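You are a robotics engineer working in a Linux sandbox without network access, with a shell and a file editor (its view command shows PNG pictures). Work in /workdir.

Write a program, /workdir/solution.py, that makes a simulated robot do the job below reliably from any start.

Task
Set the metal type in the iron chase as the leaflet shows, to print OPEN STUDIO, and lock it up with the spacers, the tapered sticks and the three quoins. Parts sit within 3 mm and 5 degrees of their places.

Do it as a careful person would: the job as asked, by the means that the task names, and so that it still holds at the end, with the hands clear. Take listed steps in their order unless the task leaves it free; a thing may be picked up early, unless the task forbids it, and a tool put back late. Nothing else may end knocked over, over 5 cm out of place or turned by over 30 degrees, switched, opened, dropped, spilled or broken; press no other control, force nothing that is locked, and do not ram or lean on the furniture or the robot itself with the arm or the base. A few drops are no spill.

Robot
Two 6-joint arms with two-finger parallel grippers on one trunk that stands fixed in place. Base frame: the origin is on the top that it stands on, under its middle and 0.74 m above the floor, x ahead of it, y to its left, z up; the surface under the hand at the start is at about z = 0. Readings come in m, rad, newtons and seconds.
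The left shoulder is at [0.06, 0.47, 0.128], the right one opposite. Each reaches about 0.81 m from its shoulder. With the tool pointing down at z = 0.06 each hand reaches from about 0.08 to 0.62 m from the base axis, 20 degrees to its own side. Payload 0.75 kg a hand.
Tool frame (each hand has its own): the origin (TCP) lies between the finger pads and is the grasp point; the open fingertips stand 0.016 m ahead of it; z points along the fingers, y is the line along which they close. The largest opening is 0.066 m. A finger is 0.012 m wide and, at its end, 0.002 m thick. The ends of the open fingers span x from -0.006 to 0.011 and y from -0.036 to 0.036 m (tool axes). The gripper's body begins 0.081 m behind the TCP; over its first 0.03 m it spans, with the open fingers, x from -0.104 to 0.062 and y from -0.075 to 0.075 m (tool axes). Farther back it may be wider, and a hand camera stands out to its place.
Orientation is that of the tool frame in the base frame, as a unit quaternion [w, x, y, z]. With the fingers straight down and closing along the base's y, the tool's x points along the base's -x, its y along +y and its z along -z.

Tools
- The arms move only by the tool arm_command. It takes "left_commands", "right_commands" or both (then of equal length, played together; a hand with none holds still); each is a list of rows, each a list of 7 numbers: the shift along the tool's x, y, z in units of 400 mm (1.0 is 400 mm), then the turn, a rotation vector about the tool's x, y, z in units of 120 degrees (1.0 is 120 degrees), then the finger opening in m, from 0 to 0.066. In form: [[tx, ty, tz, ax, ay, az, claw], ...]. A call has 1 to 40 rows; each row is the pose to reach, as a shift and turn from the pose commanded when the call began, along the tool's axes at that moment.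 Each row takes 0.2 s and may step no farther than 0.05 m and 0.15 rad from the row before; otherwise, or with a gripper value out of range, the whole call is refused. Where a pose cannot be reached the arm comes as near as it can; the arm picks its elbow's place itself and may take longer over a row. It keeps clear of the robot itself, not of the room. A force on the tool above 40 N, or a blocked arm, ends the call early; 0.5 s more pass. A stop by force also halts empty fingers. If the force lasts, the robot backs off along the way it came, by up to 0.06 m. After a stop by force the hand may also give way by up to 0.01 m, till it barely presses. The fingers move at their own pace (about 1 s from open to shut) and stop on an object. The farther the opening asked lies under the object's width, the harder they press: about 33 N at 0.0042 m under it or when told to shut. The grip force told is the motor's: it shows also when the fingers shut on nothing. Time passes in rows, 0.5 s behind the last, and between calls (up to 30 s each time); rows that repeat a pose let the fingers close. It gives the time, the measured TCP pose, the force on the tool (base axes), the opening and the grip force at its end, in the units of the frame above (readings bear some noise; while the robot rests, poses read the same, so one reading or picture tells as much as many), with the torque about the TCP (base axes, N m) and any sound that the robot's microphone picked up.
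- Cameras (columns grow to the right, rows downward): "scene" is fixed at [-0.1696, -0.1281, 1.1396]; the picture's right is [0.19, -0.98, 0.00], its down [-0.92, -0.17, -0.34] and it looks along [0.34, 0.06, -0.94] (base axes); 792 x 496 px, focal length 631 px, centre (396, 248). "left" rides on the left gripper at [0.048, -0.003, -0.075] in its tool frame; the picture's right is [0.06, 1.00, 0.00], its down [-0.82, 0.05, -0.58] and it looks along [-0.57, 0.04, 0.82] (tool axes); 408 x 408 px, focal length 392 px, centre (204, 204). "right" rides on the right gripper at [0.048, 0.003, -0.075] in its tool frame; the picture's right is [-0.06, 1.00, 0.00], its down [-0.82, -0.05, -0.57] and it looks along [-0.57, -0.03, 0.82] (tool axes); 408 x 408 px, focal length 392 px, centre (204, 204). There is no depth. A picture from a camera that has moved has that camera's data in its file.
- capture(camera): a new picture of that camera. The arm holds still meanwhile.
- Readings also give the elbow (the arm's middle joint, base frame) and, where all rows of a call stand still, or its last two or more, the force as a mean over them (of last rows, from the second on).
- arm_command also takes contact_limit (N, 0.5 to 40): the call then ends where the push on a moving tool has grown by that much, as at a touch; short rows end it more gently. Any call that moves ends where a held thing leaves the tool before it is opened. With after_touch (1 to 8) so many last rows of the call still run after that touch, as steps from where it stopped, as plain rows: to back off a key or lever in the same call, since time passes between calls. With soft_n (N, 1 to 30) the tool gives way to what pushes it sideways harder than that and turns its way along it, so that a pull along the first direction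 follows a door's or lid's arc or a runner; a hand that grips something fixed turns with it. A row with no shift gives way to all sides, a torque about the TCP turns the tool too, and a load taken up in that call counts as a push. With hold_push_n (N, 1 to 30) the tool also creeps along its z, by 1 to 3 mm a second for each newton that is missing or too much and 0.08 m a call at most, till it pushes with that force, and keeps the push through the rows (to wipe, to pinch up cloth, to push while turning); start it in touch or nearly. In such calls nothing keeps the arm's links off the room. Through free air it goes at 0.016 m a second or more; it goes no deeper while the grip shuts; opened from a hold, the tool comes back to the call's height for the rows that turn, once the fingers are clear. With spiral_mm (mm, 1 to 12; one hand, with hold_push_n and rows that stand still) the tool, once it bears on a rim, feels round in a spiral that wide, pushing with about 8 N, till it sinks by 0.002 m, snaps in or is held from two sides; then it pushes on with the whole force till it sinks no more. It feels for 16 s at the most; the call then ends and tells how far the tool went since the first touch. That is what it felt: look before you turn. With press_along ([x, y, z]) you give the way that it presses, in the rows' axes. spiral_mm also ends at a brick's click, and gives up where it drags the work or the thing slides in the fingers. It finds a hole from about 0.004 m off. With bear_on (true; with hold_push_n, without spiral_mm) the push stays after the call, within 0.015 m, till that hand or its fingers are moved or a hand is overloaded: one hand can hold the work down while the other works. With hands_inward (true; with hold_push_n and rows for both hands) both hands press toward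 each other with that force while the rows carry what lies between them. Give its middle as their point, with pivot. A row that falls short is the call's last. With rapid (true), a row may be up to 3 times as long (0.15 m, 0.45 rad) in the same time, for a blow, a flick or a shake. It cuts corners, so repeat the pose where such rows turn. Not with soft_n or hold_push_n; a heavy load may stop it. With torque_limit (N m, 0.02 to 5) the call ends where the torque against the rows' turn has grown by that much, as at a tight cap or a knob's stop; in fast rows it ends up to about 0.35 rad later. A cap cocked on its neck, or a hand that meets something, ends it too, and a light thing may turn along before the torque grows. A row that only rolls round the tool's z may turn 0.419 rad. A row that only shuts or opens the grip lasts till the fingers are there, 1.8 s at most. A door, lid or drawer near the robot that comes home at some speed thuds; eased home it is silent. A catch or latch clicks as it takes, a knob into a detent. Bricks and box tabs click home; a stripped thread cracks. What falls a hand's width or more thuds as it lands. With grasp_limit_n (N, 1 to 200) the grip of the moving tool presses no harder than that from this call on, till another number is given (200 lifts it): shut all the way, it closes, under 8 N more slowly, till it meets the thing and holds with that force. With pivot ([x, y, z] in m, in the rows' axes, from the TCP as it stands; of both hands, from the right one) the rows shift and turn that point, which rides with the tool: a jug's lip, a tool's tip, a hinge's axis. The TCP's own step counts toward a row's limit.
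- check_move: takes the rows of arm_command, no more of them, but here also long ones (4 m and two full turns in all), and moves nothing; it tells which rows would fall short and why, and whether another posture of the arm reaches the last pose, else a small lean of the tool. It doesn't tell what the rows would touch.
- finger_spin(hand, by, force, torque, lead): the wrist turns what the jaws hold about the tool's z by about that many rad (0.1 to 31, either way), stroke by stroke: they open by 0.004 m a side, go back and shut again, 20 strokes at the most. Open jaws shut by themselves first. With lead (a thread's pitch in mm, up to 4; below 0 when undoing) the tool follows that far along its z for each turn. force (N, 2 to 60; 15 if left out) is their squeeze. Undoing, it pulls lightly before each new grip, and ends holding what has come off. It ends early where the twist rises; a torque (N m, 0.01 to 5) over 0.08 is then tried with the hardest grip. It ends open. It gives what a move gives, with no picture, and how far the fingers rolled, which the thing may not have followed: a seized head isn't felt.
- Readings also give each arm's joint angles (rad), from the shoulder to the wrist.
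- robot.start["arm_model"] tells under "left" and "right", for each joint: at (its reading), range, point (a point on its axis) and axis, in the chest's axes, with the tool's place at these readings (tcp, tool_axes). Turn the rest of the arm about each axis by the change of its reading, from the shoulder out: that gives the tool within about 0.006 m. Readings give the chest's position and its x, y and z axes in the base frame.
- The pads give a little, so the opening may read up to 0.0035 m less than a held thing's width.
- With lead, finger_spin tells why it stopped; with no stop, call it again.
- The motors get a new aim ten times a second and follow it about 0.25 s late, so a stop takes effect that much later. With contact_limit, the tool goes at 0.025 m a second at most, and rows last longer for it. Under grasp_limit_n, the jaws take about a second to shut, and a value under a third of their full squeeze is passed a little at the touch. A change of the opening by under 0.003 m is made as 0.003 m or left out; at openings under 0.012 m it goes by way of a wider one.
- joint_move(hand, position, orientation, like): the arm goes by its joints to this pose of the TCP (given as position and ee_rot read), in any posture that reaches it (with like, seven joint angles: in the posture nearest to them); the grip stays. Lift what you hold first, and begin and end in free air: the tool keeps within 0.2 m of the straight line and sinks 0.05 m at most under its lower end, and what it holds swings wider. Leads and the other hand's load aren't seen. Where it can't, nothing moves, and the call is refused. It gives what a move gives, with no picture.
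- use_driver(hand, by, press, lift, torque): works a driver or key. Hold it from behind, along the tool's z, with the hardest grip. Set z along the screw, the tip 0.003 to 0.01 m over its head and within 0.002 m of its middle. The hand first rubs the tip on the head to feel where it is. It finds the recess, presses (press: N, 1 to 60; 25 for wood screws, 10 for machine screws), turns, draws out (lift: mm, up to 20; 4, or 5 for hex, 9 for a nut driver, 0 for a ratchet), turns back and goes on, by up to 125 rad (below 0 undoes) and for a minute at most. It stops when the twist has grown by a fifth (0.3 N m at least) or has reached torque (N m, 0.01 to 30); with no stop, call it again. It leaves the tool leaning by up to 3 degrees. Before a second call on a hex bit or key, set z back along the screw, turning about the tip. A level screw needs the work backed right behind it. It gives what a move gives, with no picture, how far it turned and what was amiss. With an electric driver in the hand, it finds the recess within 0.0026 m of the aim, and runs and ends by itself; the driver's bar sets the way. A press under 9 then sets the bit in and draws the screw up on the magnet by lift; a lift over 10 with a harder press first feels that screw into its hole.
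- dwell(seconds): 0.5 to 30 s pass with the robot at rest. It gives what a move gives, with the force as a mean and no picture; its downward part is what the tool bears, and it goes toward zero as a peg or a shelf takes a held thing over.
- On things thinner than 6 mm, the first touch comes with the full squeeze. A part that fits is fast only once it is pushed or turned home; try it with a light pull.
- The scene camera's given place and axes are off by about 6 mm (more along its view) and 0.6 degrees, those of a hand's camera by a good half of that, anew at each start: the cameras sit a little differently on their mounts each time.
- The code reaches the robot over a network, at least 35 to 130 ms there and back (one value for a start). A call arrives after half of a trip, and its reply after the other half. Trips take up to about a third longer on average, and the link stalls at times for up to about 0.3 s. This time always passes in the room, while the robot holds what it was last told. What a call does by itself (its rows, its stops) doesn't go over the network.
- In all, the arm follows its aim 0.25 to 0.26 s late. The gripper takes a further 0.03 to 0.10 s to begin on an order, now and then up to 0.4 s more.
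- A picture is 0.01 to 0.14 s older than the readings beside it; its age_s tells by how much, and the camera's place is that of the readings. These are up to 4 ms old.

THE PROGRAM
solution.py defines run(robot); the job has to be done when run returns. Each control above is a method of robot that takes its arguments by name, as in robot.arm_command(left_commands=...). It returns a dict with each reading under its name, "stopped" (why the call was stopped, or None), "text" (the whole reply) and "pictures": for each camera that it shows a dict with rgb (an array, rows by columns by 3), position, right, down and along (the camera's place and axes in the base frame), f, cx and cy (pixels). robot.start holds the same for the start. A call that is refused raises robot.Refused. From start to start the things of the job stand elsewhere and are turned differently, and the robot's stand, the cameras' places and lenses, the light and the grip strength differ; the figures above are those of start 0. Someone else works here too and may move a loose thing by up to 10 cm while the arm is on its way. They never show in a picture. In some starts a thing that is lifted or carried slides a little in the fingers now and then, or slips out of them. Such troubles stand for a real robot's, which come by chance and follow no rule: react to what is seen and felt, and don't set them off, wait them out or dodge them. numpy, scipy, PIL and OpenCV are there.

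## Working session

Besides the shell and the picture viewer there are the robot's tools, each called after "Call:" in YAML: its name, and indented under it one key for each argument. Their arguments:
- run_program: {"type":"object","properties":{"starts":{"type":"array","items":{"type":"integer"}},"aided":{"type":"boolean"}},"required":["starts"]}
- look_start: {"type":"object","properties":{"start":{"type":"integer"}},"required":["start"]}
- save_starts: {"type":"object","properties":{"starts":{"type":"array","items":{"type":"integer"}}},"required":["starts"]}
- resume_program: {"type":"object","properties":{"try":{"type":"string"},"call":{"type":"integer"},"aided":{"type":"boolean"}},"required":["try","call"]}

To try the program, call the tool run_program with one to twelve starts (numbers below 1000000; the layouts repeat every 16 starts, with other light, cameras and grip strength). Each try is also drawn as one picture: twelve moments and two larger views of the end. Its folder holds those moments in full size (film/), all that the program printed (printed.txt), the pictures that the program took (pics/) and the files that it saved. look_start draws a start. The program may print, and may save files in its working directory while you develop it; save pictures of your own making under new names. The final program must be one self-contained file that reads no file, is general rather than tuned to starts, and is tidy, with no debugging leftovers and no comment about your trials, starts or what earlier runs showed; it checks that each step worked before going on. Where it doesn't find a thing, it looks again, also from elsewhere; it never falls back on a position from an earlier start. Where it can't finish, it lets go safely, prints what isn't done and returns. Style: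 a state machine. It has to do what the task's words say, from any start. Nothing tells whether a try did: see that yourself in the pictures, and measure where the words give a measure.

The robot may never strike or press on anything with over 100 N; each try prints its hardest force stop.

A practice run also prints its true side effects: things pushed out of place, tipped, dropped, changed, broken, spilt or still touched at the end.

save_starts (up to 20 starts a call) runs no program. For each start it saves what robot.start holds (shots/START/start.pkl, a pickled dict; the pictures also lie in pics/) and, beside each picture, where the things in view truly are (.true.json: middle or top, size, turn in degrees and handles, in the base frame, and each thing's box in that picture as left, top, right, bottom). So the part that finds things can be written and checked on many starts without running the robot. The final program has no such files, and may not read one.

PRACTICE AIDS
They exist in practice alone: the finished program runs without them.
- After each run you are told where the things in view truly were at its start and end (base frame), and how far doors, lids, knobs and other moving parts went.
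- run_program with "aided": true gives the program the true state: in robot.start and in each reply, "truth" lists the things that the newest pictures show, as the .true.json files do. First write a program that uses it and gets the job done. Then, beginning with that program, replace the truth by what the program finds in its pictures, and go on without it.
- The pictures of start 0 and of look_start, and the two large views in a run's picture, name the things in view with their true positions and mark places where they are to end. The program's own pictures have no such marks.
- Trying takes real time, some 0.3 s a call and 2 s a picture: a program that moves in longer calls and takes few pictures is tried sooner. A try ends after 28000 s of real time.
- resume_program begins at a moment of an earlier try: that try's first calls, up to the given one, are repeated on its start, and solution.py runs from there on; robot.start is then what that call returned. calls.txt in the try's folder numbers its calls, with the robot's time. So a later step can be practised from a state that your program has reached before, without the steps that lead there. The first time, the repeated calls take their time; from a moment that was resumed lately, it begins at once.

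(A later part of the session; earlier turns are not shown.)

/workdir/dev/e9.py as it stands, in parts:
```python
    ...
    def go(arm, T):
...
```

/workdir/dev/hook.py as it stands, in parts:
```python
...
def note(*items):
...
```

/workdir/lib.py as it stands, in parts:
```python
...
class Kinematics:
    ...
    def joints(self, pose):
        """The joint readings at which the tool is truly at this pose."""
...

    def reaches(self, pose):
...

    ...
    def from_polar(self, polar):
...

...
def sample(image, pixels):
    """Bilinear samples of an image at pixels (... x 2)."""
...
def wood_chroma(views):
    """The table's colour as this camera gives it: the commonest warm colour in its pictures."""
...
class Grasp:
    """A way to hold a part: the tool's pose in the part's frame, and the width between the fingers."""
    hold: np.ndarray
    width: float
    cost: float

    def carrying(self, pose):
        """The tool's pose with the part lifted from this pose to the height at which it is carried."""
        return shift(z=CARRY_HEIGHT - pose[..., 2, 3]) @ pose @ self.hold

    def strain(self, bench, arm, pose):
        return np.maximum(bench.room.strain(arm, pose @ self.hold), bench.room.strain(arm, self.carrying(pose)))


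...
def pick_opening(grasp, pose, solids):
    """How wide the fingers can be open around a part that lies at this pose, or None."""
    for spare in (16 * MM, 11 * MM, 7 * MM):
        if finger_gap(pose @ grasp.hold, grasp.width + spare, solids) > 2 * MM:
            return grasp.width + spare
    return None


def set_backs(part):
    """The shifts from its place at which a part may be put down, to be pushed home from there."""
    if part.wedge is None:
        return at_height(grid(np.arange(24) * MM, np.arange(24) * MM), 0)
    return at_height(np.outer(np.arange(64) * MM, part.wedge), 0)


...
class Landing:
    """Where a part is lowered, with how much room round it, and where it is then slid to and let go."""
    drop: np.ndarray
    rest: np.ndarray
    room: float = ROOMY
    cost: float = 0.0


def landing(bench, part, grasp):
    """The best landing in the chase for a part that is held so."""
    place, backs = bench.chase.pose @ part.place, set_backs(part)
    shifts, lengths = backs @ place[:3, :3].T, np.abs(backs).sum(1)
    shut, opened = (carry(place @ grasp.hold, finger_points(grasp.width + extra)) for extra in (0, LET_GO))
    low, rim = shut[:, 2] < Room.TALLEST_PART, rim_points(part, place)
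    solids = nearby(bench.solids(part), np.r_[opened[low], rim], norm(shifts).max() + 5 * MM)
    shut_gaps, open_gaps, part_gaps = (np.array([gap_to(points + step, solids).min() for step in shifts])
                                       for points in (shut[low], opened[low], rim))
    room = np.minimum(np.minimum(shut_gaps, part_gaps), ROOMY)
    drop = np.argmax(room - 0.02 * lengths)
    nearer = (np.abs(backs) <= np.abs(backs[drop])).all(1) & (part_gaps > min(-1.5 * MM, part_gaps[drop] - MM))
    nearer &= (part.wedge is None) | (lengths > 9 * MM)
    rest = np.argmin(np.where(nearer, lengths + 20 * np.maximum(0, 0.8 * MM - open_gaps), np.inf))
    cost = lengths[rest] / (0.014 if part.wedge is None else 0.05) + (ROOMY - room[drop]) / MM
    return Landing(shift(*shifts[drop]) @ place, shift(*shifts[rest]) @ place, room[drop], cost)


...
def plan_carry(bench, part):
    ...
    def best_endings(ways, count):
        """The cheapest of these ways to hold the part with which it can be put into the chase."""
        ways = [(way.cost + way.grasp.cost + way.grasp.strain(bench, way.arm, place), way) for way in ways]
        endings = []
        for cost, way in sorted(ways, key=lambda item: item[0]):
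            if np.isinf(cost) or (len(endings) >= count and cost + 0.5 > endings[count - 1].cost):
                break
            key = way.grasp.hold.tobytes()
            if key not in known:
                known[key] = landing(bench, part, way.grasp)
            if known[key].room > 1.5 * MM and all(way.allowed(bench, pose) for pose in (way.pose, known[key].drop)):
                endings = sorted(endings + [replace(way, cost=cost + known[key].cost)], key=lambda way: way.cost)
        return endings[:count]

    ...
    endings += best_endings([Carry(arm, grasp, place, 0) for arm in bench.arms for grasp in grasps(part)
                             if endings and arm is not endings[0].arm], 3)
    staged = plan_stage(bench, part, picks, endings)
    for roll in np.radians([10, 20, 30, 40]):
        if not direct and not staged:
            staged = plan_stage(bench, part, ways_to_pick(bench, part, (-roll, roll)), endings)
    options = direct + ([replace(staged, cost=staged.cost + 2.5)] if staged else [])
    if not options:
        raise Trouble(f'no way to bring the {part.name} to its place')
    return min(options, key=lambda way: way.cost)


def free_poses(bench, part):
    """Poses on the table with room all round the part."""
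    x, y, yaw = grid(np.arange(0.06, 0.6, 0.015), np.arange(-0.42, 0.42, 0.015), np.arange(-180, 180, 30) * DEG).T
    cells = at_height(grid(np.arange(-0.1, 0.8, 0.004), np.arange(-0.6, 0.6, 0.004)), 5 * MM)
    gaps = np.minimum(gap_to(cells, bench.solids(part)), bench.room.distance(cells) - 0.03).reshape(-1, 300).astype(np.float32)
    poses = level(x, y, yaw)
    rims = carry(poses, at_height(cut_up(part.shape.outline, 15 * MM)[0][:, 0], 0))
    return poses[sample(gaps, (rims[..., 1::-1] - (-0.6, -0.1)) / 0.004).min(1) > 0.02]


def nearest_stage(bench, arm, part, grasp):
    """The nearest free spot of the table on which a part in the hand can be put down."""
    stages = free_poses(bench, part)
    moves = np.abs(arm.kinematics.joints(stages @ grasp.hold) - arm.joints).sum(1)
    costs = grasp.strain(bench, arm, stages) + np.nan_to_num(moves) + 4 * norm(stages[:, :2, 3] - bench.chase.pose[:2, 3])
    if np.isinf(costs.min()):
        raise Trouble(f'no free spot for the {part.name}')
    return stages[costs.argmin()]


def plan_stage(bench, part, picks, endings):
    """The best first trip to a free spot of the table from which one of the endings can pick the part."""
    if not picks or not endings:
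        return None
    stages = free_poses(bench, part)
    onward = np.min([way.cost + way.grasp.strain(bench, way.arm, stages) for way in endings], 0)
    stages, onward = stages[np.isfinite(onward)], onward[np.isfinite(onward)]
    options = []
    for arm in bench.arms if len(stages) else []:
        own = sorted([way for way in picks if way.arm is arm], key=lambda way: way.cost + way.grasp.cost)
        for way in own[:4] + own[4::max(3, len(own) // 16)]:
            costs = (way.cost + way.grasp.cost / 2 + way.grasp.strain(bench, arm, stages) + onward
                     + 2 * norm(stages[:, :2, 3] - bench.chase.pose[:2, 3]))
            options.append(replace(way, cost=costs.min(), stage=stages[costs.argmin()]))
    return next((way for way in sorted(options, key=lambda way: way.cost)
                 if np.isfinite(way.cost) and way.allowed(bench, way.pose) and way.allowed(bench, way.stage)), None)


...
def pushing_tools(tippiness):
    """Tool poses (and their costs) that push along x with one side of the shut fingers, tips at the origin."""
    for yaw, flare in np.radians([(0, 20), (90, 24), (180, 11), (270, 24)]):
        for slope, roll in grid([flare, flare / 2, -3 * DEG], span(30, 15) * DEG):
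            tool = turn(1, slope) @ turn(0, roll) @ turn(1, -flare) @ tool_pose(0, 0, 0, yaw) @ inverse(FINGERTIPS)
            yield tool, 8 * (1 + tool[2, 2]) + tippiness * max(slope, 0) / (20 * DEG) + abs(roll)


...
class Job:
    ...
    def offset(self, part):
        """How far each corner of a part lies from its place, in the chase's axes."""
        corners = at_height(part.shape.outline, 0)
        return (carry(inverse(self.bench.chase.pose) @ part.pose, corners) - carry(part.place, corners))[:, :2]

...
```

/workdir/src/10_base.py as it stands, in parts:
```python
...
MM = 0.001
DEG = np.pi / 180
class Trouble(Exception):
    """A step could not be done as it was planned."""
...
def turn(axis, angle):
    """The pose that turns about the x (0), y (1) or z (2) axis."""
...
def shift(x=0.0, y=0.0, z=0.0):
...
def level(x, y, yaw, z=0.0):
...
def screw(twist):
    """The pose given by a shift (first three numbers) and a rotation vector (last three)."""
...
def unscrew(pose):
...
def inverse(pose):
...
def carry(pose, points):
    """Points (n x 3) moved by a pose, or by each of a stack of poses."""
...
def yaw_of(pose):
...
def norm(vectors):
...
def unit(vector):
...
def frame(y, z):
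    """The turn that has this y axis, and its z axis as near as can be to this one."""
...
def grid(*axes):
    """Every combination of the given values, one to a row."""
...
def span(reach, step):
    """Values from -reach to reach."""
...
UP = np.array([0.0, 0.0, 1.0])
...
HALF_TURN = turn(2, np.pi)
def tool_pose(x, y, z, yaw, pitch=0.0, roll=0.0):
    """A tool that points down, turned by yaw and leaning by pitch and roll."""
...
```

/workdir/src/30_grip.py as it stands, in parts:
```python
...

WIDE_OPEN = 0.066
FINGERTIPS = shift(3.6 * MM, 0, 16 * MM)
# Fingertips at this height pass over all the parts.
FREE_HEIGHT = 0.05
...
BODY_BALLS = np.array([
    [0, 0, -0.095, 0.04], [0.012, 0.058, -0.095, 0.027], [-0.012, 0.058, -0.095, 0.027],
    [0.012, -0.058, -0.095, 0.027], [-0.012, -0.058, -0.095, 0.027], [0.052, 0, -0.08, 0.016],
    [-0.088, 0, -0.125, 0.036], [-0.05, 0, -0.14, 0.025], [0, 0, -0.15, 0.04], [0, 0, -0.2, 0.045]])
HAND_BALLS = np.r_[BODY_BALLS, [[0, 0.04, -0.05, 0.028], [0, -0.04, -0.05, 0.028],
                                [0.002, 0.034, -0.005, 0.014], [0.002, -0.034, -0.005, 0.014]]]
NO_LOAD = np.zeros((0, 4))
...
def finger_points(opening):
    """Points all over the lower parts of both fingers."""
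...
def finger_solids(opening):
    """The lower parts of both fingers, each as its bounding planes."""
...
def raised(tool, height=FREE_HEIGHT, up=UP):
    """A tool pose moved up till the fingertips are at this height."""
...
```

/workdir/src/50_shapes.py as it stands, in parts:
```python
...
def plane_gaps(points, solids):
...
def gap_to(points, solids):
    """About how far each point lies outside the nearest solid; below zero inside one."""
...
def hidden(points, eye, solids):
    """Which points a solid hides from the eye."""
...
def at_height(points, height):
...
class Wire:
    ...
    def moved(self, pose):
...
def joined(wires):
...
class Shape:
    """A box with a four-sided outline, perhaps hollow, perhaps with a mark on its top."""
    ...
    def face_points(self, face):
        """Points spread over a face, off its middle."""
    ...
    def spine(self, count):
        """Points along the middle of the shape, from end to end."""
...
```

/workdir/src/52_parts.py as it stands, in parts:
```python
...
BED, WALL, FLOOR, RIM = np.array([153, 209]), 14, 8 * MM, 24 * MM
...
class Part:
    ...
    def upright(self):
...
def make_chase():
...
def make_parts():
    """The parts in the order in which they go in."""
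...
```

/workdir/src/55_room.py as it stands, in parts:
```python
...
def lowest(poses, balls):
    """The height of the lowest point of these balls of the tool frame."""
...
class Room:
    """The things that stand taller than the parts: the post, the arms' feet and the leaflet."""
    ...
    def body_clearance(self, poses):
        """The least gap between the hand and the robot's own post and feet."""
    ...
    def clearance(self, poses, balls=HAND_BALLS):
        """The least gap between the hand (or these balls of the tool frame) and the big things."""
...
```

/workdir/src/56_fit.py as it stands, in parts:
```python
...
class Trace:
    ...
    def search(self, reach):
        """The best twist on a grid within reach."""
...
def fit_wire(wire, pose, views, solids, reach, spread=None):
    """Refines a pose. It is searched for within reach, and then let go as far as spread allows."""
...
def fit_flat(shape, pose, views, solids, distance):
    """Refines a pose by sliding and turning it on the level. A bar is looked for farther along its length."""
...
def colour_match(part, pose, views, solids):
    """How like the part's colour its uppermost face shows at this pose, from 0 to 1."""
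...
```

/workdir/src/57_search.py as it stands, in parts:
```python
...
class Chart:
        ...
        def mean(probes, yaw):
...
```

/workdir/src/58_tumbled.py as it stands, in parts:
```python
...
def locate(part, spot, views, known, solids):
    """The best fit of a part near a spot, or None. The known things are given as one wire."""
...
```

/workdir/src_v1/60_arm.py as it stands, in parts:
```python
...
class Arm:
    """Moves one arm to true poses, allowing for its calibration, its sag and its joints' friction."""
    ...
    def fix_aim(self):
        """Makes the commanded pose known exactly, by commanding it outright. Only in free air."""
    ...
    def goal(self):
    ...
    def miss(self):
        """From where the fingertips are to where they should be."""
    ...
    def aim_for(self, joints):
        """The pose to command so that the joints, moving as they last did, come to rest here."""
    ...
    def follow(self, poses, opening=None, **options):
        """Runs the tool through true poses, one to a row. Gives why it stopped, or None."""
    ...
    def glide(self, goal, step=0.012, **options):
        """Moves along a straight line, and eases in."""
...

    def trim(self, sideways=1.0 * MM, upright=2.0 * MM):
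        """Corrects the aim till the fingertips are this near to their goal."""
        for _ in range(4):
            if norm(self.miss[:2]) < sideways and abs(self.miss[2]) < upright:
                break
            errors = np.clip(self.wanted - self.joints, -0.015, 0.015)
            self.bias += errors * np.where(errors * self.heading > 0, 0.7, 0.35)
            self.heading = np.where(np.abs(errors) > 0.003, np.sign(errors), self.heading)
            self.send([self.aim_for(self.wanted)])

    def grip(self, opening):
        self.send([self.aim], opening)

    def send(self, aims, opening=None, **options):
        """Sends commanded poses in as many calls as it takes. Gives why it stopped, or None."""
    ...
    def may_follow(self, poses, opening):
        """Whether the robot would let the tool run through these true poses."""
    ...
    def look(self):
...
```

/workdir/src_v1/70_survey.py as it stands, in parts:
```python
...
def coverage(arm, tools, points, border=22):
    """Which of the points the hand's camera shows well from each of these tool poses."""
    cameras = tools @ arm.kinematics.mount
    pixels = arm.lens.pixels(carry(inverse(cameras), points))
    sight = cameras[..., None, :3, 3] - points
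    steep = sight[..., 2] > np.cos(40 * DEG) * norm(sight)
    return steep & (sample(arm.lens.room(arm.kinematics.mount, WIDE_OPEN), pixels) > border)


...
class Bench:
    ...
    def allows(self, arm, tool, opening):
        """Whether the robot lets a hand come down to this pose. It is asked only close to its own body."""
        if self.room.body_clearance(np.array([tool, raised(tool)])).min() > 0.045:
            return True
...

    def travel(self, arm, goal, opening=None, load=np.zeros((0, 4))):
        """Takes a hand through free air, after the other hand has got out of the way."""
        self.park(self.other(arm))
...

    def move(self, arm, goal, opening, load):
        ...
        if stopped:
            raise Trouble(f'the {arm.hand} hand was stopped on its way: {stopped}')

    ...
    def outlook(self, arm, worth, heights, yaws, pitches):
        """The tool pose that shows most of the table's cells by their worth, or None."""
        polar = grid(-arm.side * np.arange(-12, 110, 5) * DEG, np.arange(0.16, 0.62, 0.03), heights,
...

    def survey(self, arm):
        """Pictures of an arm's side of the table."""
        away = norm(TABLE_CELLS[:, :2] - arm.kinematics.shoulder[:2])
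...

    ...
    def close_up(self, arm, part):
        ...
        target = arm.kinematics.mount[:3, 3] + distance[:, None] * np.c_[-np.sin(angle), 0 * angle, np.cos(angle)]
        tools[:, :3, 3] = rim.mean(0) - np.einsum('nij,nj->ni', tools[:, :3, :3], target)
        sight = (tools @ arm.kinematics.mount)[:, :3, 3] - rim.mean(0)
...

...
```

```bash
cd /workdir; python3 - <<'EOF'
p='src/60_arm.py'; s=open(p).read()
a=s.index("    def trim("); b=s.index("    def grip(")
s=s[:a]+'''    def correct(self):
        """Shifts the aim against what the joints still miss."""
        errors = np.clip(self.wanted - self.joints, -0.015, 0.015)
        self.bias += errors * np.where(errors * self.heading > 0, 0.7, 0.35)
        self.heading = np.where(np.abs(errors) > 0.003, np.sign(errors), self.heading)
        self.send([self.aim_for(self.wanted)])

    def trim(self, sideways=1.0 * MM, upright=3.0 * MM):
        """Corrects the aim till the fingertips are this near to their goal."""
        for _ in range(4):
            if norm(self.miss[:2]) > sideways or abs(self.miss[2]) > upright:
                self.correct()

    def descend(self, goal):
        """Lowers the tool to a goal. False if it meets something on the way."""
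        if self.glide(goal, contact_limit=35):
            return False
        # Friction too can hold the tool up, but with less force than a contact shows.
        for _ in range(2):
            if self.miss[2] < -3.5 * MM and self.force[2] < 11:
                self.correct()
        return self.miss[2] > -5.5 * MM

    def rise(self, height=FREE_HEIGHT):
        """Lifts the fingertips to this height: straight up or, at full stretch, a little toward the shoulder."""
        top = raised(self.goal, height)
        inward = unit(self.kinematics.shoulder[:2] - top[:2, 3])
        goals = shift(*np.outer(inward, [0, 4 * MM, 10 * MM, 20 * MM])) @ top
        stopped = self.glide(goals[np.argmax(self.kinematics.reaches(goals))])
        if stopped:
            raise Trouble(f'the {self.hand} hand was stopped as it rose: {stopped}')

    def holds(self, width):
        """Whether the shut fingers are about this far apart."""
        return abs(self.width + PAD_GIVE - width) < 3.5 * MM

'''+s[b:]
open(p,'w').write(s)
p='src/30_grip.py'; s=open(p).read()
s=s.replace("WIDE_OPEN = 0.066\n","WIDE_OPEN, PAD_GIVE = 0.066, 0.4 * MM\n")
open(p,'w').write(s)
EOF
cat > src/70_bench.py <<'EOF'
# ---------------------------------------------------------------------------------------------
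# The bench: what is known of the things on it, and how the arms get about and look at them
# ---------------------------------------------------------------------------------------------

TABLE_CELLS = at_height(grid(np.arange(-0.04, 0.67, 0.02), np.arange(-0.6, 0.57, 0.02)), 0.01)
# Heights, yaws and pitches of the survey's pictures: varied, so that they calibrate the arm well.
SURVEY_STANCES = [(0.21, 0, -10), (0.21, 50, 10), (0.2, 100, -15), (0.15, 145, 15), (0.21, 90, 15), (0.21, 30, -20),
                  (0.21, -20, 10), (0.2, -70, -15), (0.21, -110, 10), (0.15, -145, -10), (0.21, -60, -5),
                  (0.21, 0, -15), (0.11, 20, 20), (0.1, -10, -10)]


def coverage(arm, tools, points, border=22, steepness=40 * DEG):
    """Which of the points the hand's camera shows well from each of these tool poses."""
    cameras = tools @ arm.kinematics.mount
    pixels = arm.lens.pixels(carry(inverse(cameras), points))
    sight = cameras[..., None, :3, 3] - points
    steep = sight[..., 2] > np.cos(steepness) * norm(sight)
    return steep & (sample(arm.lens.room(arm.kinematics.mount, WIDE_OPEN), pixels) > border)


class Bench:
    def __init__(self, robot):
        self.arms = [Arm(robot, 'left'), Arm(robot, 'right')]
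        self.room = Room(self.arms)
        self.chase, self.parts = make_chase(), make_parts()
        self.set_parts = []
        self.parked = set()

    # What is known

    @property
    def lost(self):
        return [thing for thing in [self.chase] + self.parts if thing.lost]

    def known(self, *but):
        return [thing for thing in [self.chase] + self.parts
                if not thing.lost and thing not in but and not (self.chase.lost and self.in_chase(thing))]

    def solids(self, *but):
        return np.concatenate([self.room.solids] + [thing.solids for thing in self.known(*but)])

    def in_chase(self, part):
        """Whether a part stands upright on the chase's floor."""
        pose = inverse(self.chase.pose) @ part.pose
        return (np.abs(pose[:2, 3]) < BED / 2 * MM).all() and abs(pose[2, 3] - FLOOR) < 2 * MM and pose[2, 2] > 0.99

    def offsets(self, part, pose=None):
        """How far each corner of a part lies from its place, in the chase's axes."""
        pose = inverse(self.chase.pose) @ (part.pose if pose is None else pose)
        return carry(pose - part.place, part.shape.corners[:4])[:, :2]

    def move_chase(self, pose):
        for part in filter(self.in_chase, self.parts):
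            part.pose = pose @ inverse(self.chase.pose) @ part.pose
        self.chase.pose, self.chase.lost = pose, False

    def unset(self, part):
        self.set_parts = [other for other in self.set_parts if other is not part]

    # Getting about

    def other(self, arm):
        return self.arms[arm is self.arms[0]]

    def allows(self, arm, tool, opening):
        """Whether the robot lets a hand come down to this pose. It is asked only close to its own body."""
        if self.room.body_clearance(np.array([tool, raised(tool)])).min() > 0.045:
            return True
        self.park(self.other(arm))
        try:
            return arm.may_follow(np.r_[self.room.way(arm, arm.goal, raised(tool)), [tool]], opening)
        except (Trouble, arm.robot.Refused):
            return False

    def travel(self, arm, goal, opening=None, load=NO_LOAD):
        """Takes a hand through free air, after the other hand has got out of the way."""
        self.park(self.other(arm))
        self.move(arm, goal, opening, load)

    def move(self, arm, goal, opening, load=NO_LOAD):
        self.parked.discard(arm)
        if not arm.aim_known:
            arm.fix_aim()
        arm.bias = np.zeros(6)
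        poses = list(self.room.way(arm, arm.goal, goal, load))
        before = poses[-2] if len(poses) > 1 else arm.goal
        easing = before @ screw(unscrew(inverse(before) @ goal) * 0.8)
        stopped = arm.follow(poses[:-1] + [easing, goal, goal], opening)
        if stopped:
            raise Trouble(f'the {arm.hand} hand was stopped on its way: {stopped}')

    @staticmethod
    def parking(arm):
        return arm.kinematics.from_polar(np.array([-arm.side * 4 * DEG, 0.28, 0.2, 0, 0, 0]))

    def park(self, arm):
        if arm not in self.parked:
            self.move(arm, self.parking(arm), WIDE_OPEN)
            self.parked.add(arm)

    def look_from(self, arm, tool):
        self.travel(arm, tool, WIDE_OPEN)
        return arm.look()

    # Looking over the table

    def outlook(self, arm, worth, heights, yaws, pitches):
        """The tool pose that shows most of the table's cells by their worth, or None."""
        polar = grid(-arm.side * np.arange(-12, 110, 5) * DEG, np.arange(0.16, 0.62, 0.03), heights,
                     np.multiply(yaws, DEG), np.multiply(pitches, DEG), [0])
        tools = arm.kinematics.from_polar(polar)
        free = arm.kinematics.reaches(tools) & (self.room.clearance(tools) > 0.035) & (arm.side * tools[:, 1, 3] > -0.06)
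        gains = np.concatenate([coverage(arm, chunk, TABLE_CELLS[worth > 0]) @ worth[worth > 0]
                                for chunk in np.array_split(tools[free], free.sum() // 400 + 1)])
        effort = np.abs(polar[free] - arm.kinematics.polar(arm.goal)) @ (2, 5, 5, 1.5, 1.5, 1.5)
        return tools[free][np.argmax(gains / (12 + effort))] if gains.max(initial=0) > 2 else None

    def survey(self, arm):
        """Pictures of an arm's side of the table."""
        away = norm(TABLE_CELLS[:, :2] - arm.kinematics.shoulder[:2])
        worth = 1.0 * ((away < 0.62) & (away > 0.1) & (arm.side * TABLE_CELLS[:, 1] > -0.1))
        worth[self.room.distance(TABLE_CELLS) < 0] *= 0.4
        views = []
        for height, yaw, pitch in SURVEY_STANCES:
            tool = self.outlook(arm, worth + 0.02 * (worth > 0), [height], [yaw], [pitch])
            if tool is not None:
                views.append(self.look_from(arm, tool))
                worth[coverage(arm, tool, TABLE_CELLS)] *= 0.25
        arm.wood = wood_chroma(views)
        return views

    def scan(self, wanted):
        """Pictures that together show these cells of the table."""
        worth, views = 1.0 * (wanted & (self.room.distance(TABLE_CELLS) > 0.01)), []
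        for arm in sorted(self.arms, key=lambda arm: -arm.side * (worth @ TABLE_CELLS[:, 1])):
            for _ in range(14):
                tool = self.outlook(arm, worth, [0.16], range(-135, 136, 45), [-30, -10, 15])
                if tool is None:
                    break
                views.append(self.look_from(arm, tool))
                worth[coverage(arm, tool, TABLE_CELLS, 40)] = 0
        return views

    def find(self, views, area):
        """Finds the lost things that stand upright in an area. The chase comes first: its walls look like sticks."""
        if self.chase.lost:
            for pose in search([self.chase], views, area, self.solids(), 6).values():
                self.move_chase(pose)
        if not self.chase.lost:
            for part, pose in search([part for part in self.lost if not part.dropped], views, area, self.solids()).items():
                part.pose, part.lost = pose, False

    # Looking closely

    def stance(self, arm, points, lowest_tips, eyes=()):
        """The cost and the tool pose of an arm's best view of some points, from a side other than these eyes'."""
        middle = points.mean(0)
        yaw, pitch, roll, distance, angle = grid(np.arange(-180, 180, 20) * DEG, span(40, 10) * DEG,
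                                                 span(25, 25) * DEG if eyes else [0], [0.16, 0.2, 0.24],
                                                 np.array([17, 24]) * DEG).T
        tools = tool_pose(0, 0, 0, yaw, pitch, roll)
        target = arm.kinematics.mount[:3, 3] + distance[:, None] * np.c_[-np.sin(angle), 0 * angle, np.cos(angle)]
        tools[:, :3, 3] = middle - np.einsum('nij,nj->ni', tools[:, :3, :3], target)
        sight = ((tools @ arm.kinematics.mount)[:, :3, 3] - middle) / distance[:, None]
        effort = np.abs(arm.kinematics.joints(tools) - arm.wanted) @ (1, 1, 1, 0.5, 0.5, 0.5)
        costs = (self.room.strain(arm, tools) + 10 * (1 - coverage(arm, tools, points, 18, 55 * DEG).mean(1))
                 + 12 * (1 - sight[:, 2]) + 6 * distance + np.nan_to_num(effort) / (1 + len(eyes))
                 + sum(8 * np.exp(-(norm(sight - unit(eye - middle)) / 0.45) ** 2) for eye in eyes))
        costs[((tools @ FINGERTIPS)[:, 2, 3] < lowest_tips) | (self.room.body_clearance(tools) < 0.04)] = np.inf
        return costs.min(), tools[costs.argmin()]

    def close_up(self, part, first_choice):
        """A near picture of a part, by this arm if it can take one."""
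        points = carry(part.pose, part.shape.rim(part.shape.radius / 3, part.shape.height))
        for arm in (first_choice, self.other(first_choice)):
            cost, tool = self.stance(arm, points, FREE_HEIGHT)
            if cost < 9:
                return self.look_from(arm, tool)
        raise Trouble(f'the {part.name} cannot be seen from near')

    def look_round(self, spot):
        """Pictures of a spot from three sides."""
        cells = grid(span(0.06, 0.02), span(0.06, 0.02))
        points, views = at_height(spot[:2] + cells[norm(cells) < 0.065], 0.015), []
        for _ in range(3):
            stances = [(*self.stance(arm, points, 0.07, [view.eye for view in views]), arm) for arm in self.arms]
            cost, tool, arm = min(stances, key=lambda stance: stance[0])
            if np.isfinite(cost):
                views.append(self.look_from(arm, tool))
        return views

    # Measuring

    def measure_chase(self, views, near):
        """Fits the chase together with the parts that are set in it, so that it is truest near a point."""
        anchor = shift(*near - self.chase.pose[:3, 3]) @ self.chase.pose
        wires = [self.chase.shape.wire]
        for part in self.set_parts:
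            wire = part.shape.wire.moved(part.place)
            wires.append(replace(wire, weights=wire.weights * wire.on_mark) if part.shape.marks else wire)
        inside = inverse(anchor) @ self.chase.pose
        fit = fit_wire(joined(wires).moved(inside), anchor, views, self.solids(self.chase, *self.set_parts),
                       np.array([2.5 * MM, 2.5 * MM, 0, 0, 0, DEG]), np.r_[2 * MM, 2 * MM, 0.6 * MM, np.radians([0.2, 0.2, 0.7])])
        note('chase', fit, anchor)
        if fit.score > 0.5 and fit.shown > 10:
            self.move_chase(level(*fit.pose[:2, 3], yaw_of(fit.pose), near[2]) @ inside)
        return fit

    def measure(self, part, views):
        """Fits a part near where it should be. Gives the fit, and how sure it is of the part, from 0 to 1."""
        solids = self.solids(part)
        fit = fit_flat(part.shape, part.pose, views, solids, 5 * MM)
        colour = colour_match(part, fit.pose, views, solids)
        note(part.name, fit, part.pose, colour)
        return fit, fit.score * min(1, 0.6 + colour)

    def update(self, part, view):
        """Brings a part's pose up to date. False if it does not show where it should be."""
        fit, sure = self.measure(part, [view])
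        if sure > 0.5:
            part.pose = fit.pose
        return sure > 0.5

    def review(self, views, spot):
        """Checks the things that the views show well. Those that are gone from where they were are lost."""
        if self.chase in self.known() and gap_to(spot, self.chase.solids) < 0.03:
            fit = self.measure_chase(views, spot)
            self.chase.lost = fit.score < 0.4 and fit.shown > 30
        for part in self.known(self.chase):
            points = carry(part.pose, part.shape.face_points(part.shape.facing(part.pose, UP)))
            showing = [view for view in views if np.mean((sample(view.room, view.pixels(points)) > 6)
                                                         & ~hidden(points, view.eye, self.solids(part))) > 0.7]
            if showing and norm(points - spot).min() < 0.09:
                fit, sure = self.measure(part, showing)
                stray = norm(self.offsets(part, fit.pose)).max() > 3 * MM
                if sure < 0.35 or (sure > 0.5 and stray):
                    self.unset(part)
                if sure > 0.5 and part not in self.set_parts:
                    part.pose = fit.pose
                part.lost = sure < 0.35

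    def locate_lost(self, views, spot):
        for part in [part for part in self.lost if part is not self.chase and not self.chase.lost]:
            known = joined([thing.shape.wire.moved(thing.pose) for thing in self.known()])
            fit = locate(part, spot, views, known, self.solids())
            if fit:
                upside_down = part.plain and part.shape.facing(fit.pose, UP) == Shape.BOTTOM
                part.pose, part.lost = fit.pose @ part.shape.rests[Shape.TOP] if upside_down else fit.pose, False

    def examine(self, spot):
        """Looks at a spot from all sides, and brings what is known of the things there up to date."""
        spot = at_height(spot[:2], 0.02)
        views = self.look_round(spot)
        if views:
            self.locate_lost(views, spot)
            lost = self.lost
            self.review(views, spot)
            if self.lost != lost:
                self.locate_lost(views, spot)


EOF
rm src/70_survey.py
cat > src/75_plan.py <<'EOF'
# ---------------------------------------------------------------------------------------------
# Planning grasps, and the trips on which parts are carried
# ---------------------------------------------------------------------------------------------

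LET_GO = 4.5 * MM
ROOMY = 3.5 * MM
CARRY_HEIGHT = 0.046


def nearby(solids, points, distance):
    return solids[plane_gaps(points, solids).max(-1).min(0) < distance]


def finger_gap(tool, opening, solids):
    points = carry(tool, finger_points(opening))
    return min(gap_to(points, solids).min(), points[:, 2].min() + MM)


@dataclass
class Grasp:
    """A way to hold a part: the tool's pose in the part's frame, and the width between the fingers.

    The rest is the part's pose on a level table with the hand coming from above.
    """
    shape: Shape
    rest: np.ndarray
    hold: np.ndarray
    width: float
    cost: float

    @property
    def load(self):
        """Balls of the tool frame that hold the part."""
        return np.c_[carry(inverse(self.hold), self.shape.spine(7)), np.full(7, 0.016)]

    def carrying(self, pose):
        """The tool's pose with the part lifted from this pose to the height at which it is carried."""
        return shift(z=CARRY_HEIGHT - carry(pose, self.shape.corners)[..., 2].min(-1)) @ pose @ self.hold

    def strain(self, bench, arm, pose):
        return np.maximum(bench.room.strain(arm, pose @ self.hold), bench.room.strain(arm, self.carrying(pose)))


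def grasps(shape, face=Shape.BOTTOM, rolls=(0,), offsets=(0, -0.12, 0.12), heights=(0, 2.5 * MM)):
    """Grasps on a shape that lies on this face: across each pair of opposite sides, and leaning along them."""
    rest, found = shape.rests[face], []
    planes, corners = shape.box @ inverse(rest), carry(rest, shape.corners)
    bottom = max(5.5 * MM, corners[:, 2].max() - 18 * MM)
    for pair in [pair for pair in Shape.OPPOSITE_FACES if face not in pair]:
        for sides in (planes[list(pair)], planes[list(pair[::-1])]):
            axes = frame(sides[0, :3] - sides[1, :3], UP)
            along, across = axes[:3, 0], axes[:3, 1]
            for offset in offsets:
                point = at_height(carry(rest, shape.middle[None])[0, :2], 0) + offset * np.ptp(corners @ along) * along
                near, far = -plane_gaps(point + bottom * UP, sides) / (sides[:, :3] @ across)
                on_glyph = shape.relief > 0 and Shape.TOP in pair
                for lean, roll, higher in grid(span(40, 10) * DEG, rolls, heights) if near - far < 0.045 else ():
                    height = bottom + higher + 5 * MM * abs(np.sin(lean)) + (near - far) / 2 * abs(np.sin(roll))
                    tool = (shift(*point + across * ((near + far) / 2 + on_glyph * sides[0, :3] @ rest[:3, 2] * shape.relief / 2)
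                                  + height * UP) @ axes @ turn(0, roll) @ tool_pose(0, 0, 0, 0, lean) @ inverse(FINGERTIPS))
                    found.append(Grasp(shape, rest, inverse(rest) @ tool, near - far + on_glyph * shape.relief,
                                       (lean / (22 * DEG)) ** 2 + 5 * abs(offset) + 300 * higher + 6 * on_glyph))
    return found


def pick_opening(grasp, pose, solids):
    """How wide the fingers can be open around a part that lies at this pose, or None."""
    for spare in (16 * MM, 11 * MM, 7 * MM):
        if finger_gap(pose @ grasp.hold, grasp.width + spare, solids) > 2 * MM:
            return grasp.width + spare
    return None


def set_backs(part):
    """The shifts from its place at which a part may be put down, to be pushed home from there."""
    if part.wedge is None:
        return at_height(grid(np.arange(24) * MM, np.arange(24) * MM), 0)
    return at_height(np.outer(np.arange(64) * MM, part.wedge), 0)


@dataclass
class Landing:
    """Where a part is lowered, with how much room round it, and where it is then slid to and let go."""
    drop: np.ndarray
    rest: np.ndarray
    room: float = ROOMY
    cost: float = 0.0


def landing(bench, part, grasp):
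    """The best landing in the chase for a part that is held so."""
    place, backs = bench.chase.pose @ part.place, set_backs(part)
    shifts, lengths = backs @ place[:3, :3].T, np.abs(backs).sum(1)
    shut, opened = (carry(grasp.hold, finger_points(grasp.width + extra)) for extra in (0, LET_GO))
    low, rim = shut[:, 2] < Room.TALLEST_PART - FLOOR, part.shape.rim(3 * MM, part.shape.height / 2)
    solids = nearby(bench.solids(part), carry(place, np.r_[opened[low], rim]), norm(shifts).max() + 8 * MM)

    def gaps(pose, points):
        points = carry(pose, points)
        return np.array([gap_to(points + step, solids).min() for step in shifts])

    part_gaps, options = gaps(place, rim), []
    # A long bar may find more room if it comes down a little askew.
    for yaw in np.radians([0, -2, 2, -4, 4]):
        askew = place @ turn(2, yaw)
        rooms = np.minimum(np.minimum(gaps(askew, shut[low]), gaps(askew, rim) if yaw else part_gaps), ROOMY)
        merits = rooms - 0.02 * lengths - abs(yaw) * 0.1 * MM / DEG
        options.append((merits.max(), merits.argmax(), rooms[merits.argmax()], askew))
        if options[-1][2] > ROOMY - 0.5 * MM or part.shape.radius < 0.04:
            break
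    _, drop, room, askew = max(options, key=lambda option: option[0])
    nearer = (np.abs(backs) <= np.abs(backs[drop])).all(1) & (part_gaps > min(-1.5 * MM, part_gaps[drop] - MM))
    nearer &= (part.wedge is None) | (lengths > 9 * MM)
    rest = np.argmin(np.where(nearer, lengths + 20 * np.maximum(0, 0.8 * MM - gaps(place, opened[low])), np.inf))
    cost = lengths[rest] / (0.014 if part.wedge is None else 0.05) + (ROOMY - room) / MM
    return Landing(shift(*shifts[drop]) @ askew, shift(*shifts[rest]) @ place, room, cost)


@dataclass
class Trip:
    """One trip of a part from its pose: into the chase, to a stage on the table, or to a meeting in the air.

    At a meeting the other hand takes the part over, with the grasp that lets it stand upright.
    """
    arm: Arm
    grasp: Grasp
    pose: np.ndarray
    cost: float
    stage: np.ndarray = None
    meeting: np.ndarray = None
    take_over: Grasp = None

    def allowed(self, bench, pose):
        return bench.allows(self.arm, pose @ self.grasp.hold, self.grasp.width + 12 * MM)


def bad_luck(part, arm, grasp):
    """A cost for each time that much the same grasp has gone wrong."""
    return 2.5 * sum(arm is tried and norm(unscrew(inverse(hold) @ grasp.hold)[3:]) < 15 * DEG
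                     for tried, hold in part.mishaps)


def ways_to_pick(bench, part, **options):
    solids, ways = nearby(bench.solids(part), part.pose[None, :3, 3], 0.15), []
    face = part.shape.facing(part.pose, -UP)
    for pose in [part.pose] + [part.pose @ HALF_TURN] * (part.reversible and part.upright):
        choice = grasps(part.shape, face, **options)
        tools, lifted = (np.array([grasp.hold for grasp in choice]), np.array([grasp.carrying(pose) for grasp in choice]))
        strains = [np.maximum(bench.room.strain(arm, pose @ tools), bench.room.strain(arm, lifted)) for arm in bench.arms]
        for grasp, costs in zip(choice, np.transpose(strains)):
            opening = np.isfinite(costs).any() and pick_opening(grasp, pose, solids)
            ways += [Trip(arm, grasp, pose, cost + (grasp.width + 16 * MM - opening) / (9 * MM) + bad_luck(part, arm, grasp))
                     for arm, cost in zip(bench.arms, costs) if opening and np.isfinite(cost)]
    return ways


def awkward_picks(bench, part):
    """Yields ever more awkward ways to pick a part that lies close to something."""
    yield ways_to_pick(bench, part, offsets=(0, -0.25, 0.25), heights=(2.5 * MM, 5 * MM))
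    for roll in np.radians([10, 20, 30, 40]):
        yield ways_to_pick(bench, part, rolls=(-roll, roll))


def plan_carry(bench, part):
    """The best way to bring an upright part to the chase: directly if that goes well, else by way of a stage."""
    place, picks, landings = bench.chase.pose @ part.place, ways_to_pick(bench, part), {}

    def best_endings(ways, count):
        """The cheapest of these ways to hold the part with which it can be put into the chase."""
        ways = [(way.cost + way.grasp.cost + way.grasp.strain(bench, way.arm, place), way) for way in ways]
        endings = []
        for cost, way in sorted(ways, key=lambda item: item[0]):
            if np.isinf(cost) or (len(endings) >= count and cost + 0.5 > endings[count - 1].cost):
                break
            key = way.grasp.hold.tobytes()
            if key not in landings:
                landings[key] = landing(bench, part, way.grasp)
            spot = landings[key]
            if spot.room > 1.5 * MM and way.allowed(bench, way.pose) and way.allowed(bench, spot.drop):
                endings = sorted(endings + [replace(way, cost=cost + spot.cost)], key=lambda way: way.cost)
        return endings[:count]

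    direct = best_endings(picks, 1)
    if direct and direct[0].cost < 4.5:
        return direct[0]
    holds = [Trip(arm, grasp, place, bad_luck(part, arm, grasp)) for arm in bench.arms for grasp in grasps(part.shape)]
    endings = best_endings(holds, 4)
    endings += best_endings([way for way in holds if endings and way.arm is not endings[0].arm], 3)
    for ways in itertools.chain([picks], awkward_picks(bench, part)):
        staged = plan_stage(bench, part, ways, endings)
        options = direct + ([replace(staged, cost=staged.cost + 2.5)] if staged else [])
        if options:
            return min(options, key=lambda way: way.cost)
    raise Trouble(f'no way to bring the {part.name} to its place')


def free_poses(bench, part, rest=np.eye(4)):
    """Poses on the table with room all round the part."""
    x, y, yaw = grid(np.arange(0.06, 0.6, 0.015), np.arange(-0.42, 0.42, 0.015), np.arange(-180, 180, 30) * DEG).T
    cells, solids = at_height(grid(np.arange(200) * 0.004 - 0.1, np.arange(300) * 0.004 - 0.6), 5 * MM), bench.solids(part)
    gaps = np.array([np.minimum(gap_to(row, solids), bench.room.distance(row) - 0.03) for row in np.split(cells, 200)])
    poses = level(x, y, yaw) @ rest
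    rims = carry(poses, part.shape.rim(15 * MM, part.shape.height / 2))
    return poses[sample(np.float32(gaps), (rims[..., 1::-1] - (-0.6, -0.1)) / 0.004).min(1) > 0.02]


def nearest_stage(bench, arm, part, grasp):
    """The nearest free spot of the table on which a part in the hand can be put down."""
    stages = free_poses(bench, part, grasp.rest)
    moves = np.abs(arm.kinematics.joints(stages @ grasp.hold) - arm.joints).sum(1)
    costs = grasp.strain(bench, arm, stages) + np.nan_to_num(moves) + 4 * norm(stages[:, :2, 3] - bench.chase.pose[:2, 3])
    costs[bench.room.body_clearance(stages @ grasp.hold) < 0.045] = np.inf
    if np.isinf(costs.min(initial=np.inf)):
        raise Trouble(f'no free spot for the {part.name}')
    return stages[costs.argmin()]


def plan_stage(bench, part, picks, endings):
    """The best first trip to a free spot of the table from which one of the endings can pick the part."""
    if not picks or not endings:
        return None
    stages = free_poses(bench, part)
    onward = np.min([way.cost + way.grasp.strain(bench, way.arm, stages) for way in endings], 0)
    stages, onward = stages[np.isfinite(onward)], onward[np.isfinite(onward)]
    options = []
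    for arm in bench.arms if len(stages) else []:
        own = sorted([way for way in picks if way.arm is arm], key=lambda way: way.cost + way.grasp.cost)
        for way in own[:4] + own[4::max(3, len(own) // 16)]:
            costs = (way.cost + way.grasp.cost / 2 + way.grasp.strain(bench, arm, stages) + onward
                     + 2 * norm(stages[:, :2, 3] - bench.chase.pose[:2, 3]))
            options.append(replace(way, cost=costs.min(), stage=stages[costs.argmin()]))
    return next((way for way in sorted(options, key=lambda way: way.cost)
                 if np.isfinite(way.cost) and way.allowed(bench, way.pose) and way.allowed(bench, way.stage)), None)


# ---------------------------------------------------------------------------------------------
# Planning a hand-over, which sets a tumbled part upright
# ---------------------------------------------------------------------------------------------

HAND_OVER_SPARE = 14 * MM
STAND_OFF = shift(z=-0.06)


def hands_gap(first, second):
    """The least gap between two hands on one part, as each in turn opens and backs off."""
    gaps = []
    for staying, leaving in ((first, second), (second, first)):
        poses = inverse(staying.hold) @ leaving.hold @ shift(z=-np.arange(0, 0.031, 0.006))
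        opening = leaving.width + HAND_OVER_SPARE
        apart = norm(carry(poses[0], BODY_BALLS[:, :3])[:, None] - HAND_BALLS[:, :3]) - BODY_BALLS[:, 3:] - HAND_BALLS[:, 3]
        gaps += [apart.min() - 8 * MM, gap_to(carry(poses, finger_points(opening)), finger_solids(staying.width)).min(),
                 gap_to(carry(inverse(poses), finger_points(staying.width)), finger_solids(opening)).min()]
    return min(gaps)


def plan_meeting(bench, way, take_over):
    """The cost and the part's pose of the best meeting of two hands in the air."""
    hands = [(way.arm, way.grasp.hold), (bench.other(way.arm), take_over.hold)]
    pointing = [hold[:3, 2] for _, hold in hands]
    facing = inverse(frame(way.arm.side * (pointing[1] - pointing[0]), 0.01 - pointing[0] - pointing[1]))
    yaw, pitch, roll = grid(span(60, 15) * DEG, span(45, 15) * DEG, span(20, 10) * DEG).T
    places = shift(*grid([0.22, 0.28, 0.34], [-0.08, 0, 0.08], [0.1, 0.13, 0.16]).T)
    poses = (places[:, None] @ turn(2, yaw) @ turn(1, pitch) @ turn(0, roll) @ facing).reshape(-1, 4, 4)
    poses = poses[np.all([arm.kinematics.reaches(poses @ hold) for arm, hold in hands], 0)]
    costs = 15 * poses[:, 2, 3] + 1e3 * np.maximum(0, 0.055 - carry(poses, way.grasp.shape.corners)[..., 2].min(-1))
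    for arm, hold in hands:
        tools = poses @ hold
        costs += (np.maximum(bench.room.strain(arm, tools), bench.room.strain(arm, tools @ STAND_OFF))
                  + 3 * (1 + tools[:, 2, 2]) ** 2 + 1e3 * np.maximum(0, 0.05 - lowest(tools, HAND_BALLS)))
        costs[bench.room.body_clearance(tools @ STAND_OFF) < 0.045] = np.inf
    for number in [number for number in np.argsort(costs)[:4] if np.isfinite(costs[number])]:
        try:
            bench.room.way(way.arm, way.grasp.carrying(way.pose), poses[number] @ way.grasp.hold, way.grasp.load)
            for arm, hold in hands:
                bench.room.way(arm, bench.parking(arm), poses[number] @ hold @ STAND_OFF)
            return costs[number], poses[number]
        except Trouble:
            continue
    return np.inf, None


def plan_hand_over(bench, part):
    """The best way to pick a tumbled part and to hand it to the other arm."""
    offsets = (0, -0.12, 0.12, -0.25, 0.25)
    takes = grasps(part.shape, offsets=offsets, heights=(-MM,))
    for picks in itertools.chain([ways_to_pick(bench, part, offsets=offsets)], awkward_picks(bench, part)):
        pairs = [(way.cost + (way.grasp.cost + take.cost) / 3 + 4 * max(0, -way.grasp.hold[:3, 2] @ take.hold[:3, 2]), way, take)
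                 for way in picks for take in takes]
        options, tries = [], 0
        for cost, way, take in sorted(pairs, key=lambda pair: pair[0])[:6000]:
            gap = hands_gap(way.grasp, take)
            if gap > 4 * MM and way.allowed(bench, way.pose):
                meeting_cost, meeting = plan_meeting(bench, way, take)
                if meeting is not None:
                    options.append(replace(way, meeting=meeting, take_over=take,
                                           cost=cost + meeting_cost + max(0, 10 * MM - gap) / (2 * MM)))
                tries += 1
            if len(options) == 24 or tries == 200:
                break
        if options:
            return min(options, key=lambda way: way.cost)
    raise Trouble(f'no way to set the {part.name} upright')


# ---------------------------------------------------------------------------------------------
# Planning pushes
# ---------------------------------------------------------------------------------------------

@dataclass
class Push:
    """A stroke of the shut fingers: it starts behind a part, and at its end the part is at its goal."""
    arm: Arm
    start: np.ndarray
    touch: np.ndarray
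    end: np.ndarray
    cost: float


def pushing_tools(tippiness):
    """Tool poses (and their costs) that push along x with one side of the shut fingers, tips at the origin."""
    for yaw, flare in np.radians([(0, 20), (90, 24), (180, 11), (270, 24)]):
        for slope, roll in grid([flare, flare / 2, -3 * DEG], span(30, 15) * DEG):
            tool = turn(1, slope) @ turn(0, roll) @ turn(1, -flare) @ tool_pose(0, 0, 0, yaw) @ inverse(FINGERTIPS)
            yield tool, 8 * (1 + tool[2, 2]) + tippiness * max(slope, 0) / (20 * DEG) + abs(roll)


def plan_push(bench, arm, part, way, goal):
    """The best stroke that takes a part to a goal, bearing on the side of it that faces away from way."""
    shape, middle = part.shape, carry(part.pose, part.shape.middle[None])[0]
    axes = level(*middle[:2], np.arctan2(way[1], way[0]), FLOOR)
    homing = goal @ inverse(part.pose)
    back = part.solids[0, shape.facing(part.pose, -way)]
    length, width, _ = np.ptp(carry(inverse(axes) @ part.pose, shape.corners), axis=0)
    lagging_end = np.clip(-yaw_of(homing) * width / (10 * MM), -0.3, 0.3)
    solids = nearby(bench.solids(part), middle[None], shape.radius + 0.1)
    fingers, options = finger_points(0), []
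    for tool, cost in pushing_tools((shape.height / length) ** 2):
        points = carry(tool, fingers)
        for height, off_middle in grid([4.5 * MM, 8 * MM], span(0.3, 0.1)):
            lift = height - points[:, 2].min()
            low = points[points[:, 2] + lift < shape.height + 0.7 * MM]
            front = low[low[:, 0] > low[:, 0].max() - 0.5 * MM]
            placed = axes @ shift(0, off_middle * width - front[:, 1].mean(), lift)
            touch = shift(*way * (plane_gaps(carry(placed, low), back) / -(back[:3] @ way)).min()) @ placed @ tool
            forward, aside, _ = ((homing - np.eye(4)) @ touch @ FINGERTIPS)[:3, 3] @ axes[:3, :3]
            end = shift(*axes[:3, :3] @ (forward, np.clip(aside, -3 * MM, 3 * MM), 0)) @ touch
            options += [Push(arm, shift(*-way * run_up) @ touch, touch, end,
                             cost + 200 * height + (6 + 40 * width) * abs(off_middle - lagging_end) + extra)
                        for run_up, extra in ((4.5 * MM, 0), (2.5 * MM, 0.6), (1 * MM, 1.2))]
    starts, ends = np.array([push.start for push in options]), np.array([push.end for push in options])
    strains = np.max([bench.room.strain(arm, tools) for tools in (starts, ends, raised(starts), raised(ends))], 0)
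    options = [replace(push, cost=push.cost + strain) for push, strain in zip(options, strains) if np.isfinite(strain)]
    best = None
    for push in sorted(options, key=lambda push: push.cost):
        if best and push.cost > best.cost:
            break
        gap = min(finger_gap(tool, 0, solids) for tool in (push.start, push.end))
        cost = push.cost + max(0, 2 * MM - gap) / MM
        if gap > 0 and (not best or cost < best.cost) and bench.allows(arm, push.start, 0):
            best = replace(push, cost=cost)
    return best


EOF
grep -ah -A3 "quoin b" runs/019_start1[0345]/log.txt runs/019_start[357]/log.txt | grep -a "offset\|pushed" | awk '{$1="";print}' | sed 's/max.*//; s/miss.*w0.[0-9]//' | tr -s ' ' | tr '\n' ';' | cut -c1-2500
```

```text
 offset mean[ 8.5 -0.8] ; offset mean[-1.4 -0.1] ; offset mean[-1.2 8.6] ; offset mean[-0.4 -1.9] ; offset mean[-1. 8.4] ; offset mean[-0.4 -2. ] ; offset mean[18.9 -1.4] ; offset mean[-1.6 -0.9] ; offset mean[-1. 17.6] ; offset mean[-0.4 -1.8] ; offset mean[-0.7 9.1] ; offset mean[-0.5 -1.2] ; offset mean[22.4 -1.3] ; offset mean[-0. -0.3] ; offset mean[-2.9 31.6] ; offset mean[-0.7 -1.2] ; offset mean[-0.7 10.4] ; offset mean[-0.7 -1. ] ; offset mean[ 9.7 -0.8] ; offset mean[-0.8 -0.8] ; offset mean[-0.7 36.1] ; offset mean[-0.7 2. ] ; offset mean[-0.7 -1.3] ; offset mean[-0.8 9.2] ; offset mean[-0.5 -0.3] ; offset mean[11.1 -0.4] ; offset mean[-1.4 -0.3] ; offset mean[-0.4 20.8] ; offset mean[-0.7 0.7] ; offset mean[-0.6 -2. ] ; offset mean[-0.7 10. ] ; offset mean[-0.5 -1. ] ; offset mean[17.3 -1.9] ; offset mean[-2. -0.4] ; offset mean[-1.7 24.4] ; offset mean[-0.7 -0.4] ; offset mean[-1.9 12.7] ; offset mean[-0.6 -1.3] ; offset mean[ 9.5 -0.4] ; offset mean[ 0.4 -0.2] ; offset mean[-1.3 21.5] ; offset mean[-0.2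 3.1] ; offset mean[-0.1 2.5] ; offset mean[-0.2 2.2] ; offset mean[-0.4 2.8] ; offset mean[-0.1 2. ] ; offset mean[-0.1 2. ] ; offset mean[-0.3 1.6] ; offset mean[-0.5 8.3] ; offset mean[-0.5 3.2] ; offset mean[-0.4 2.8] ; offset mean[-0.5 1.9] ; offset mean[-0.3 1.9] ; offset mean[-0.4 1.8] ; offset mean[-0.5 1.7] ;
```

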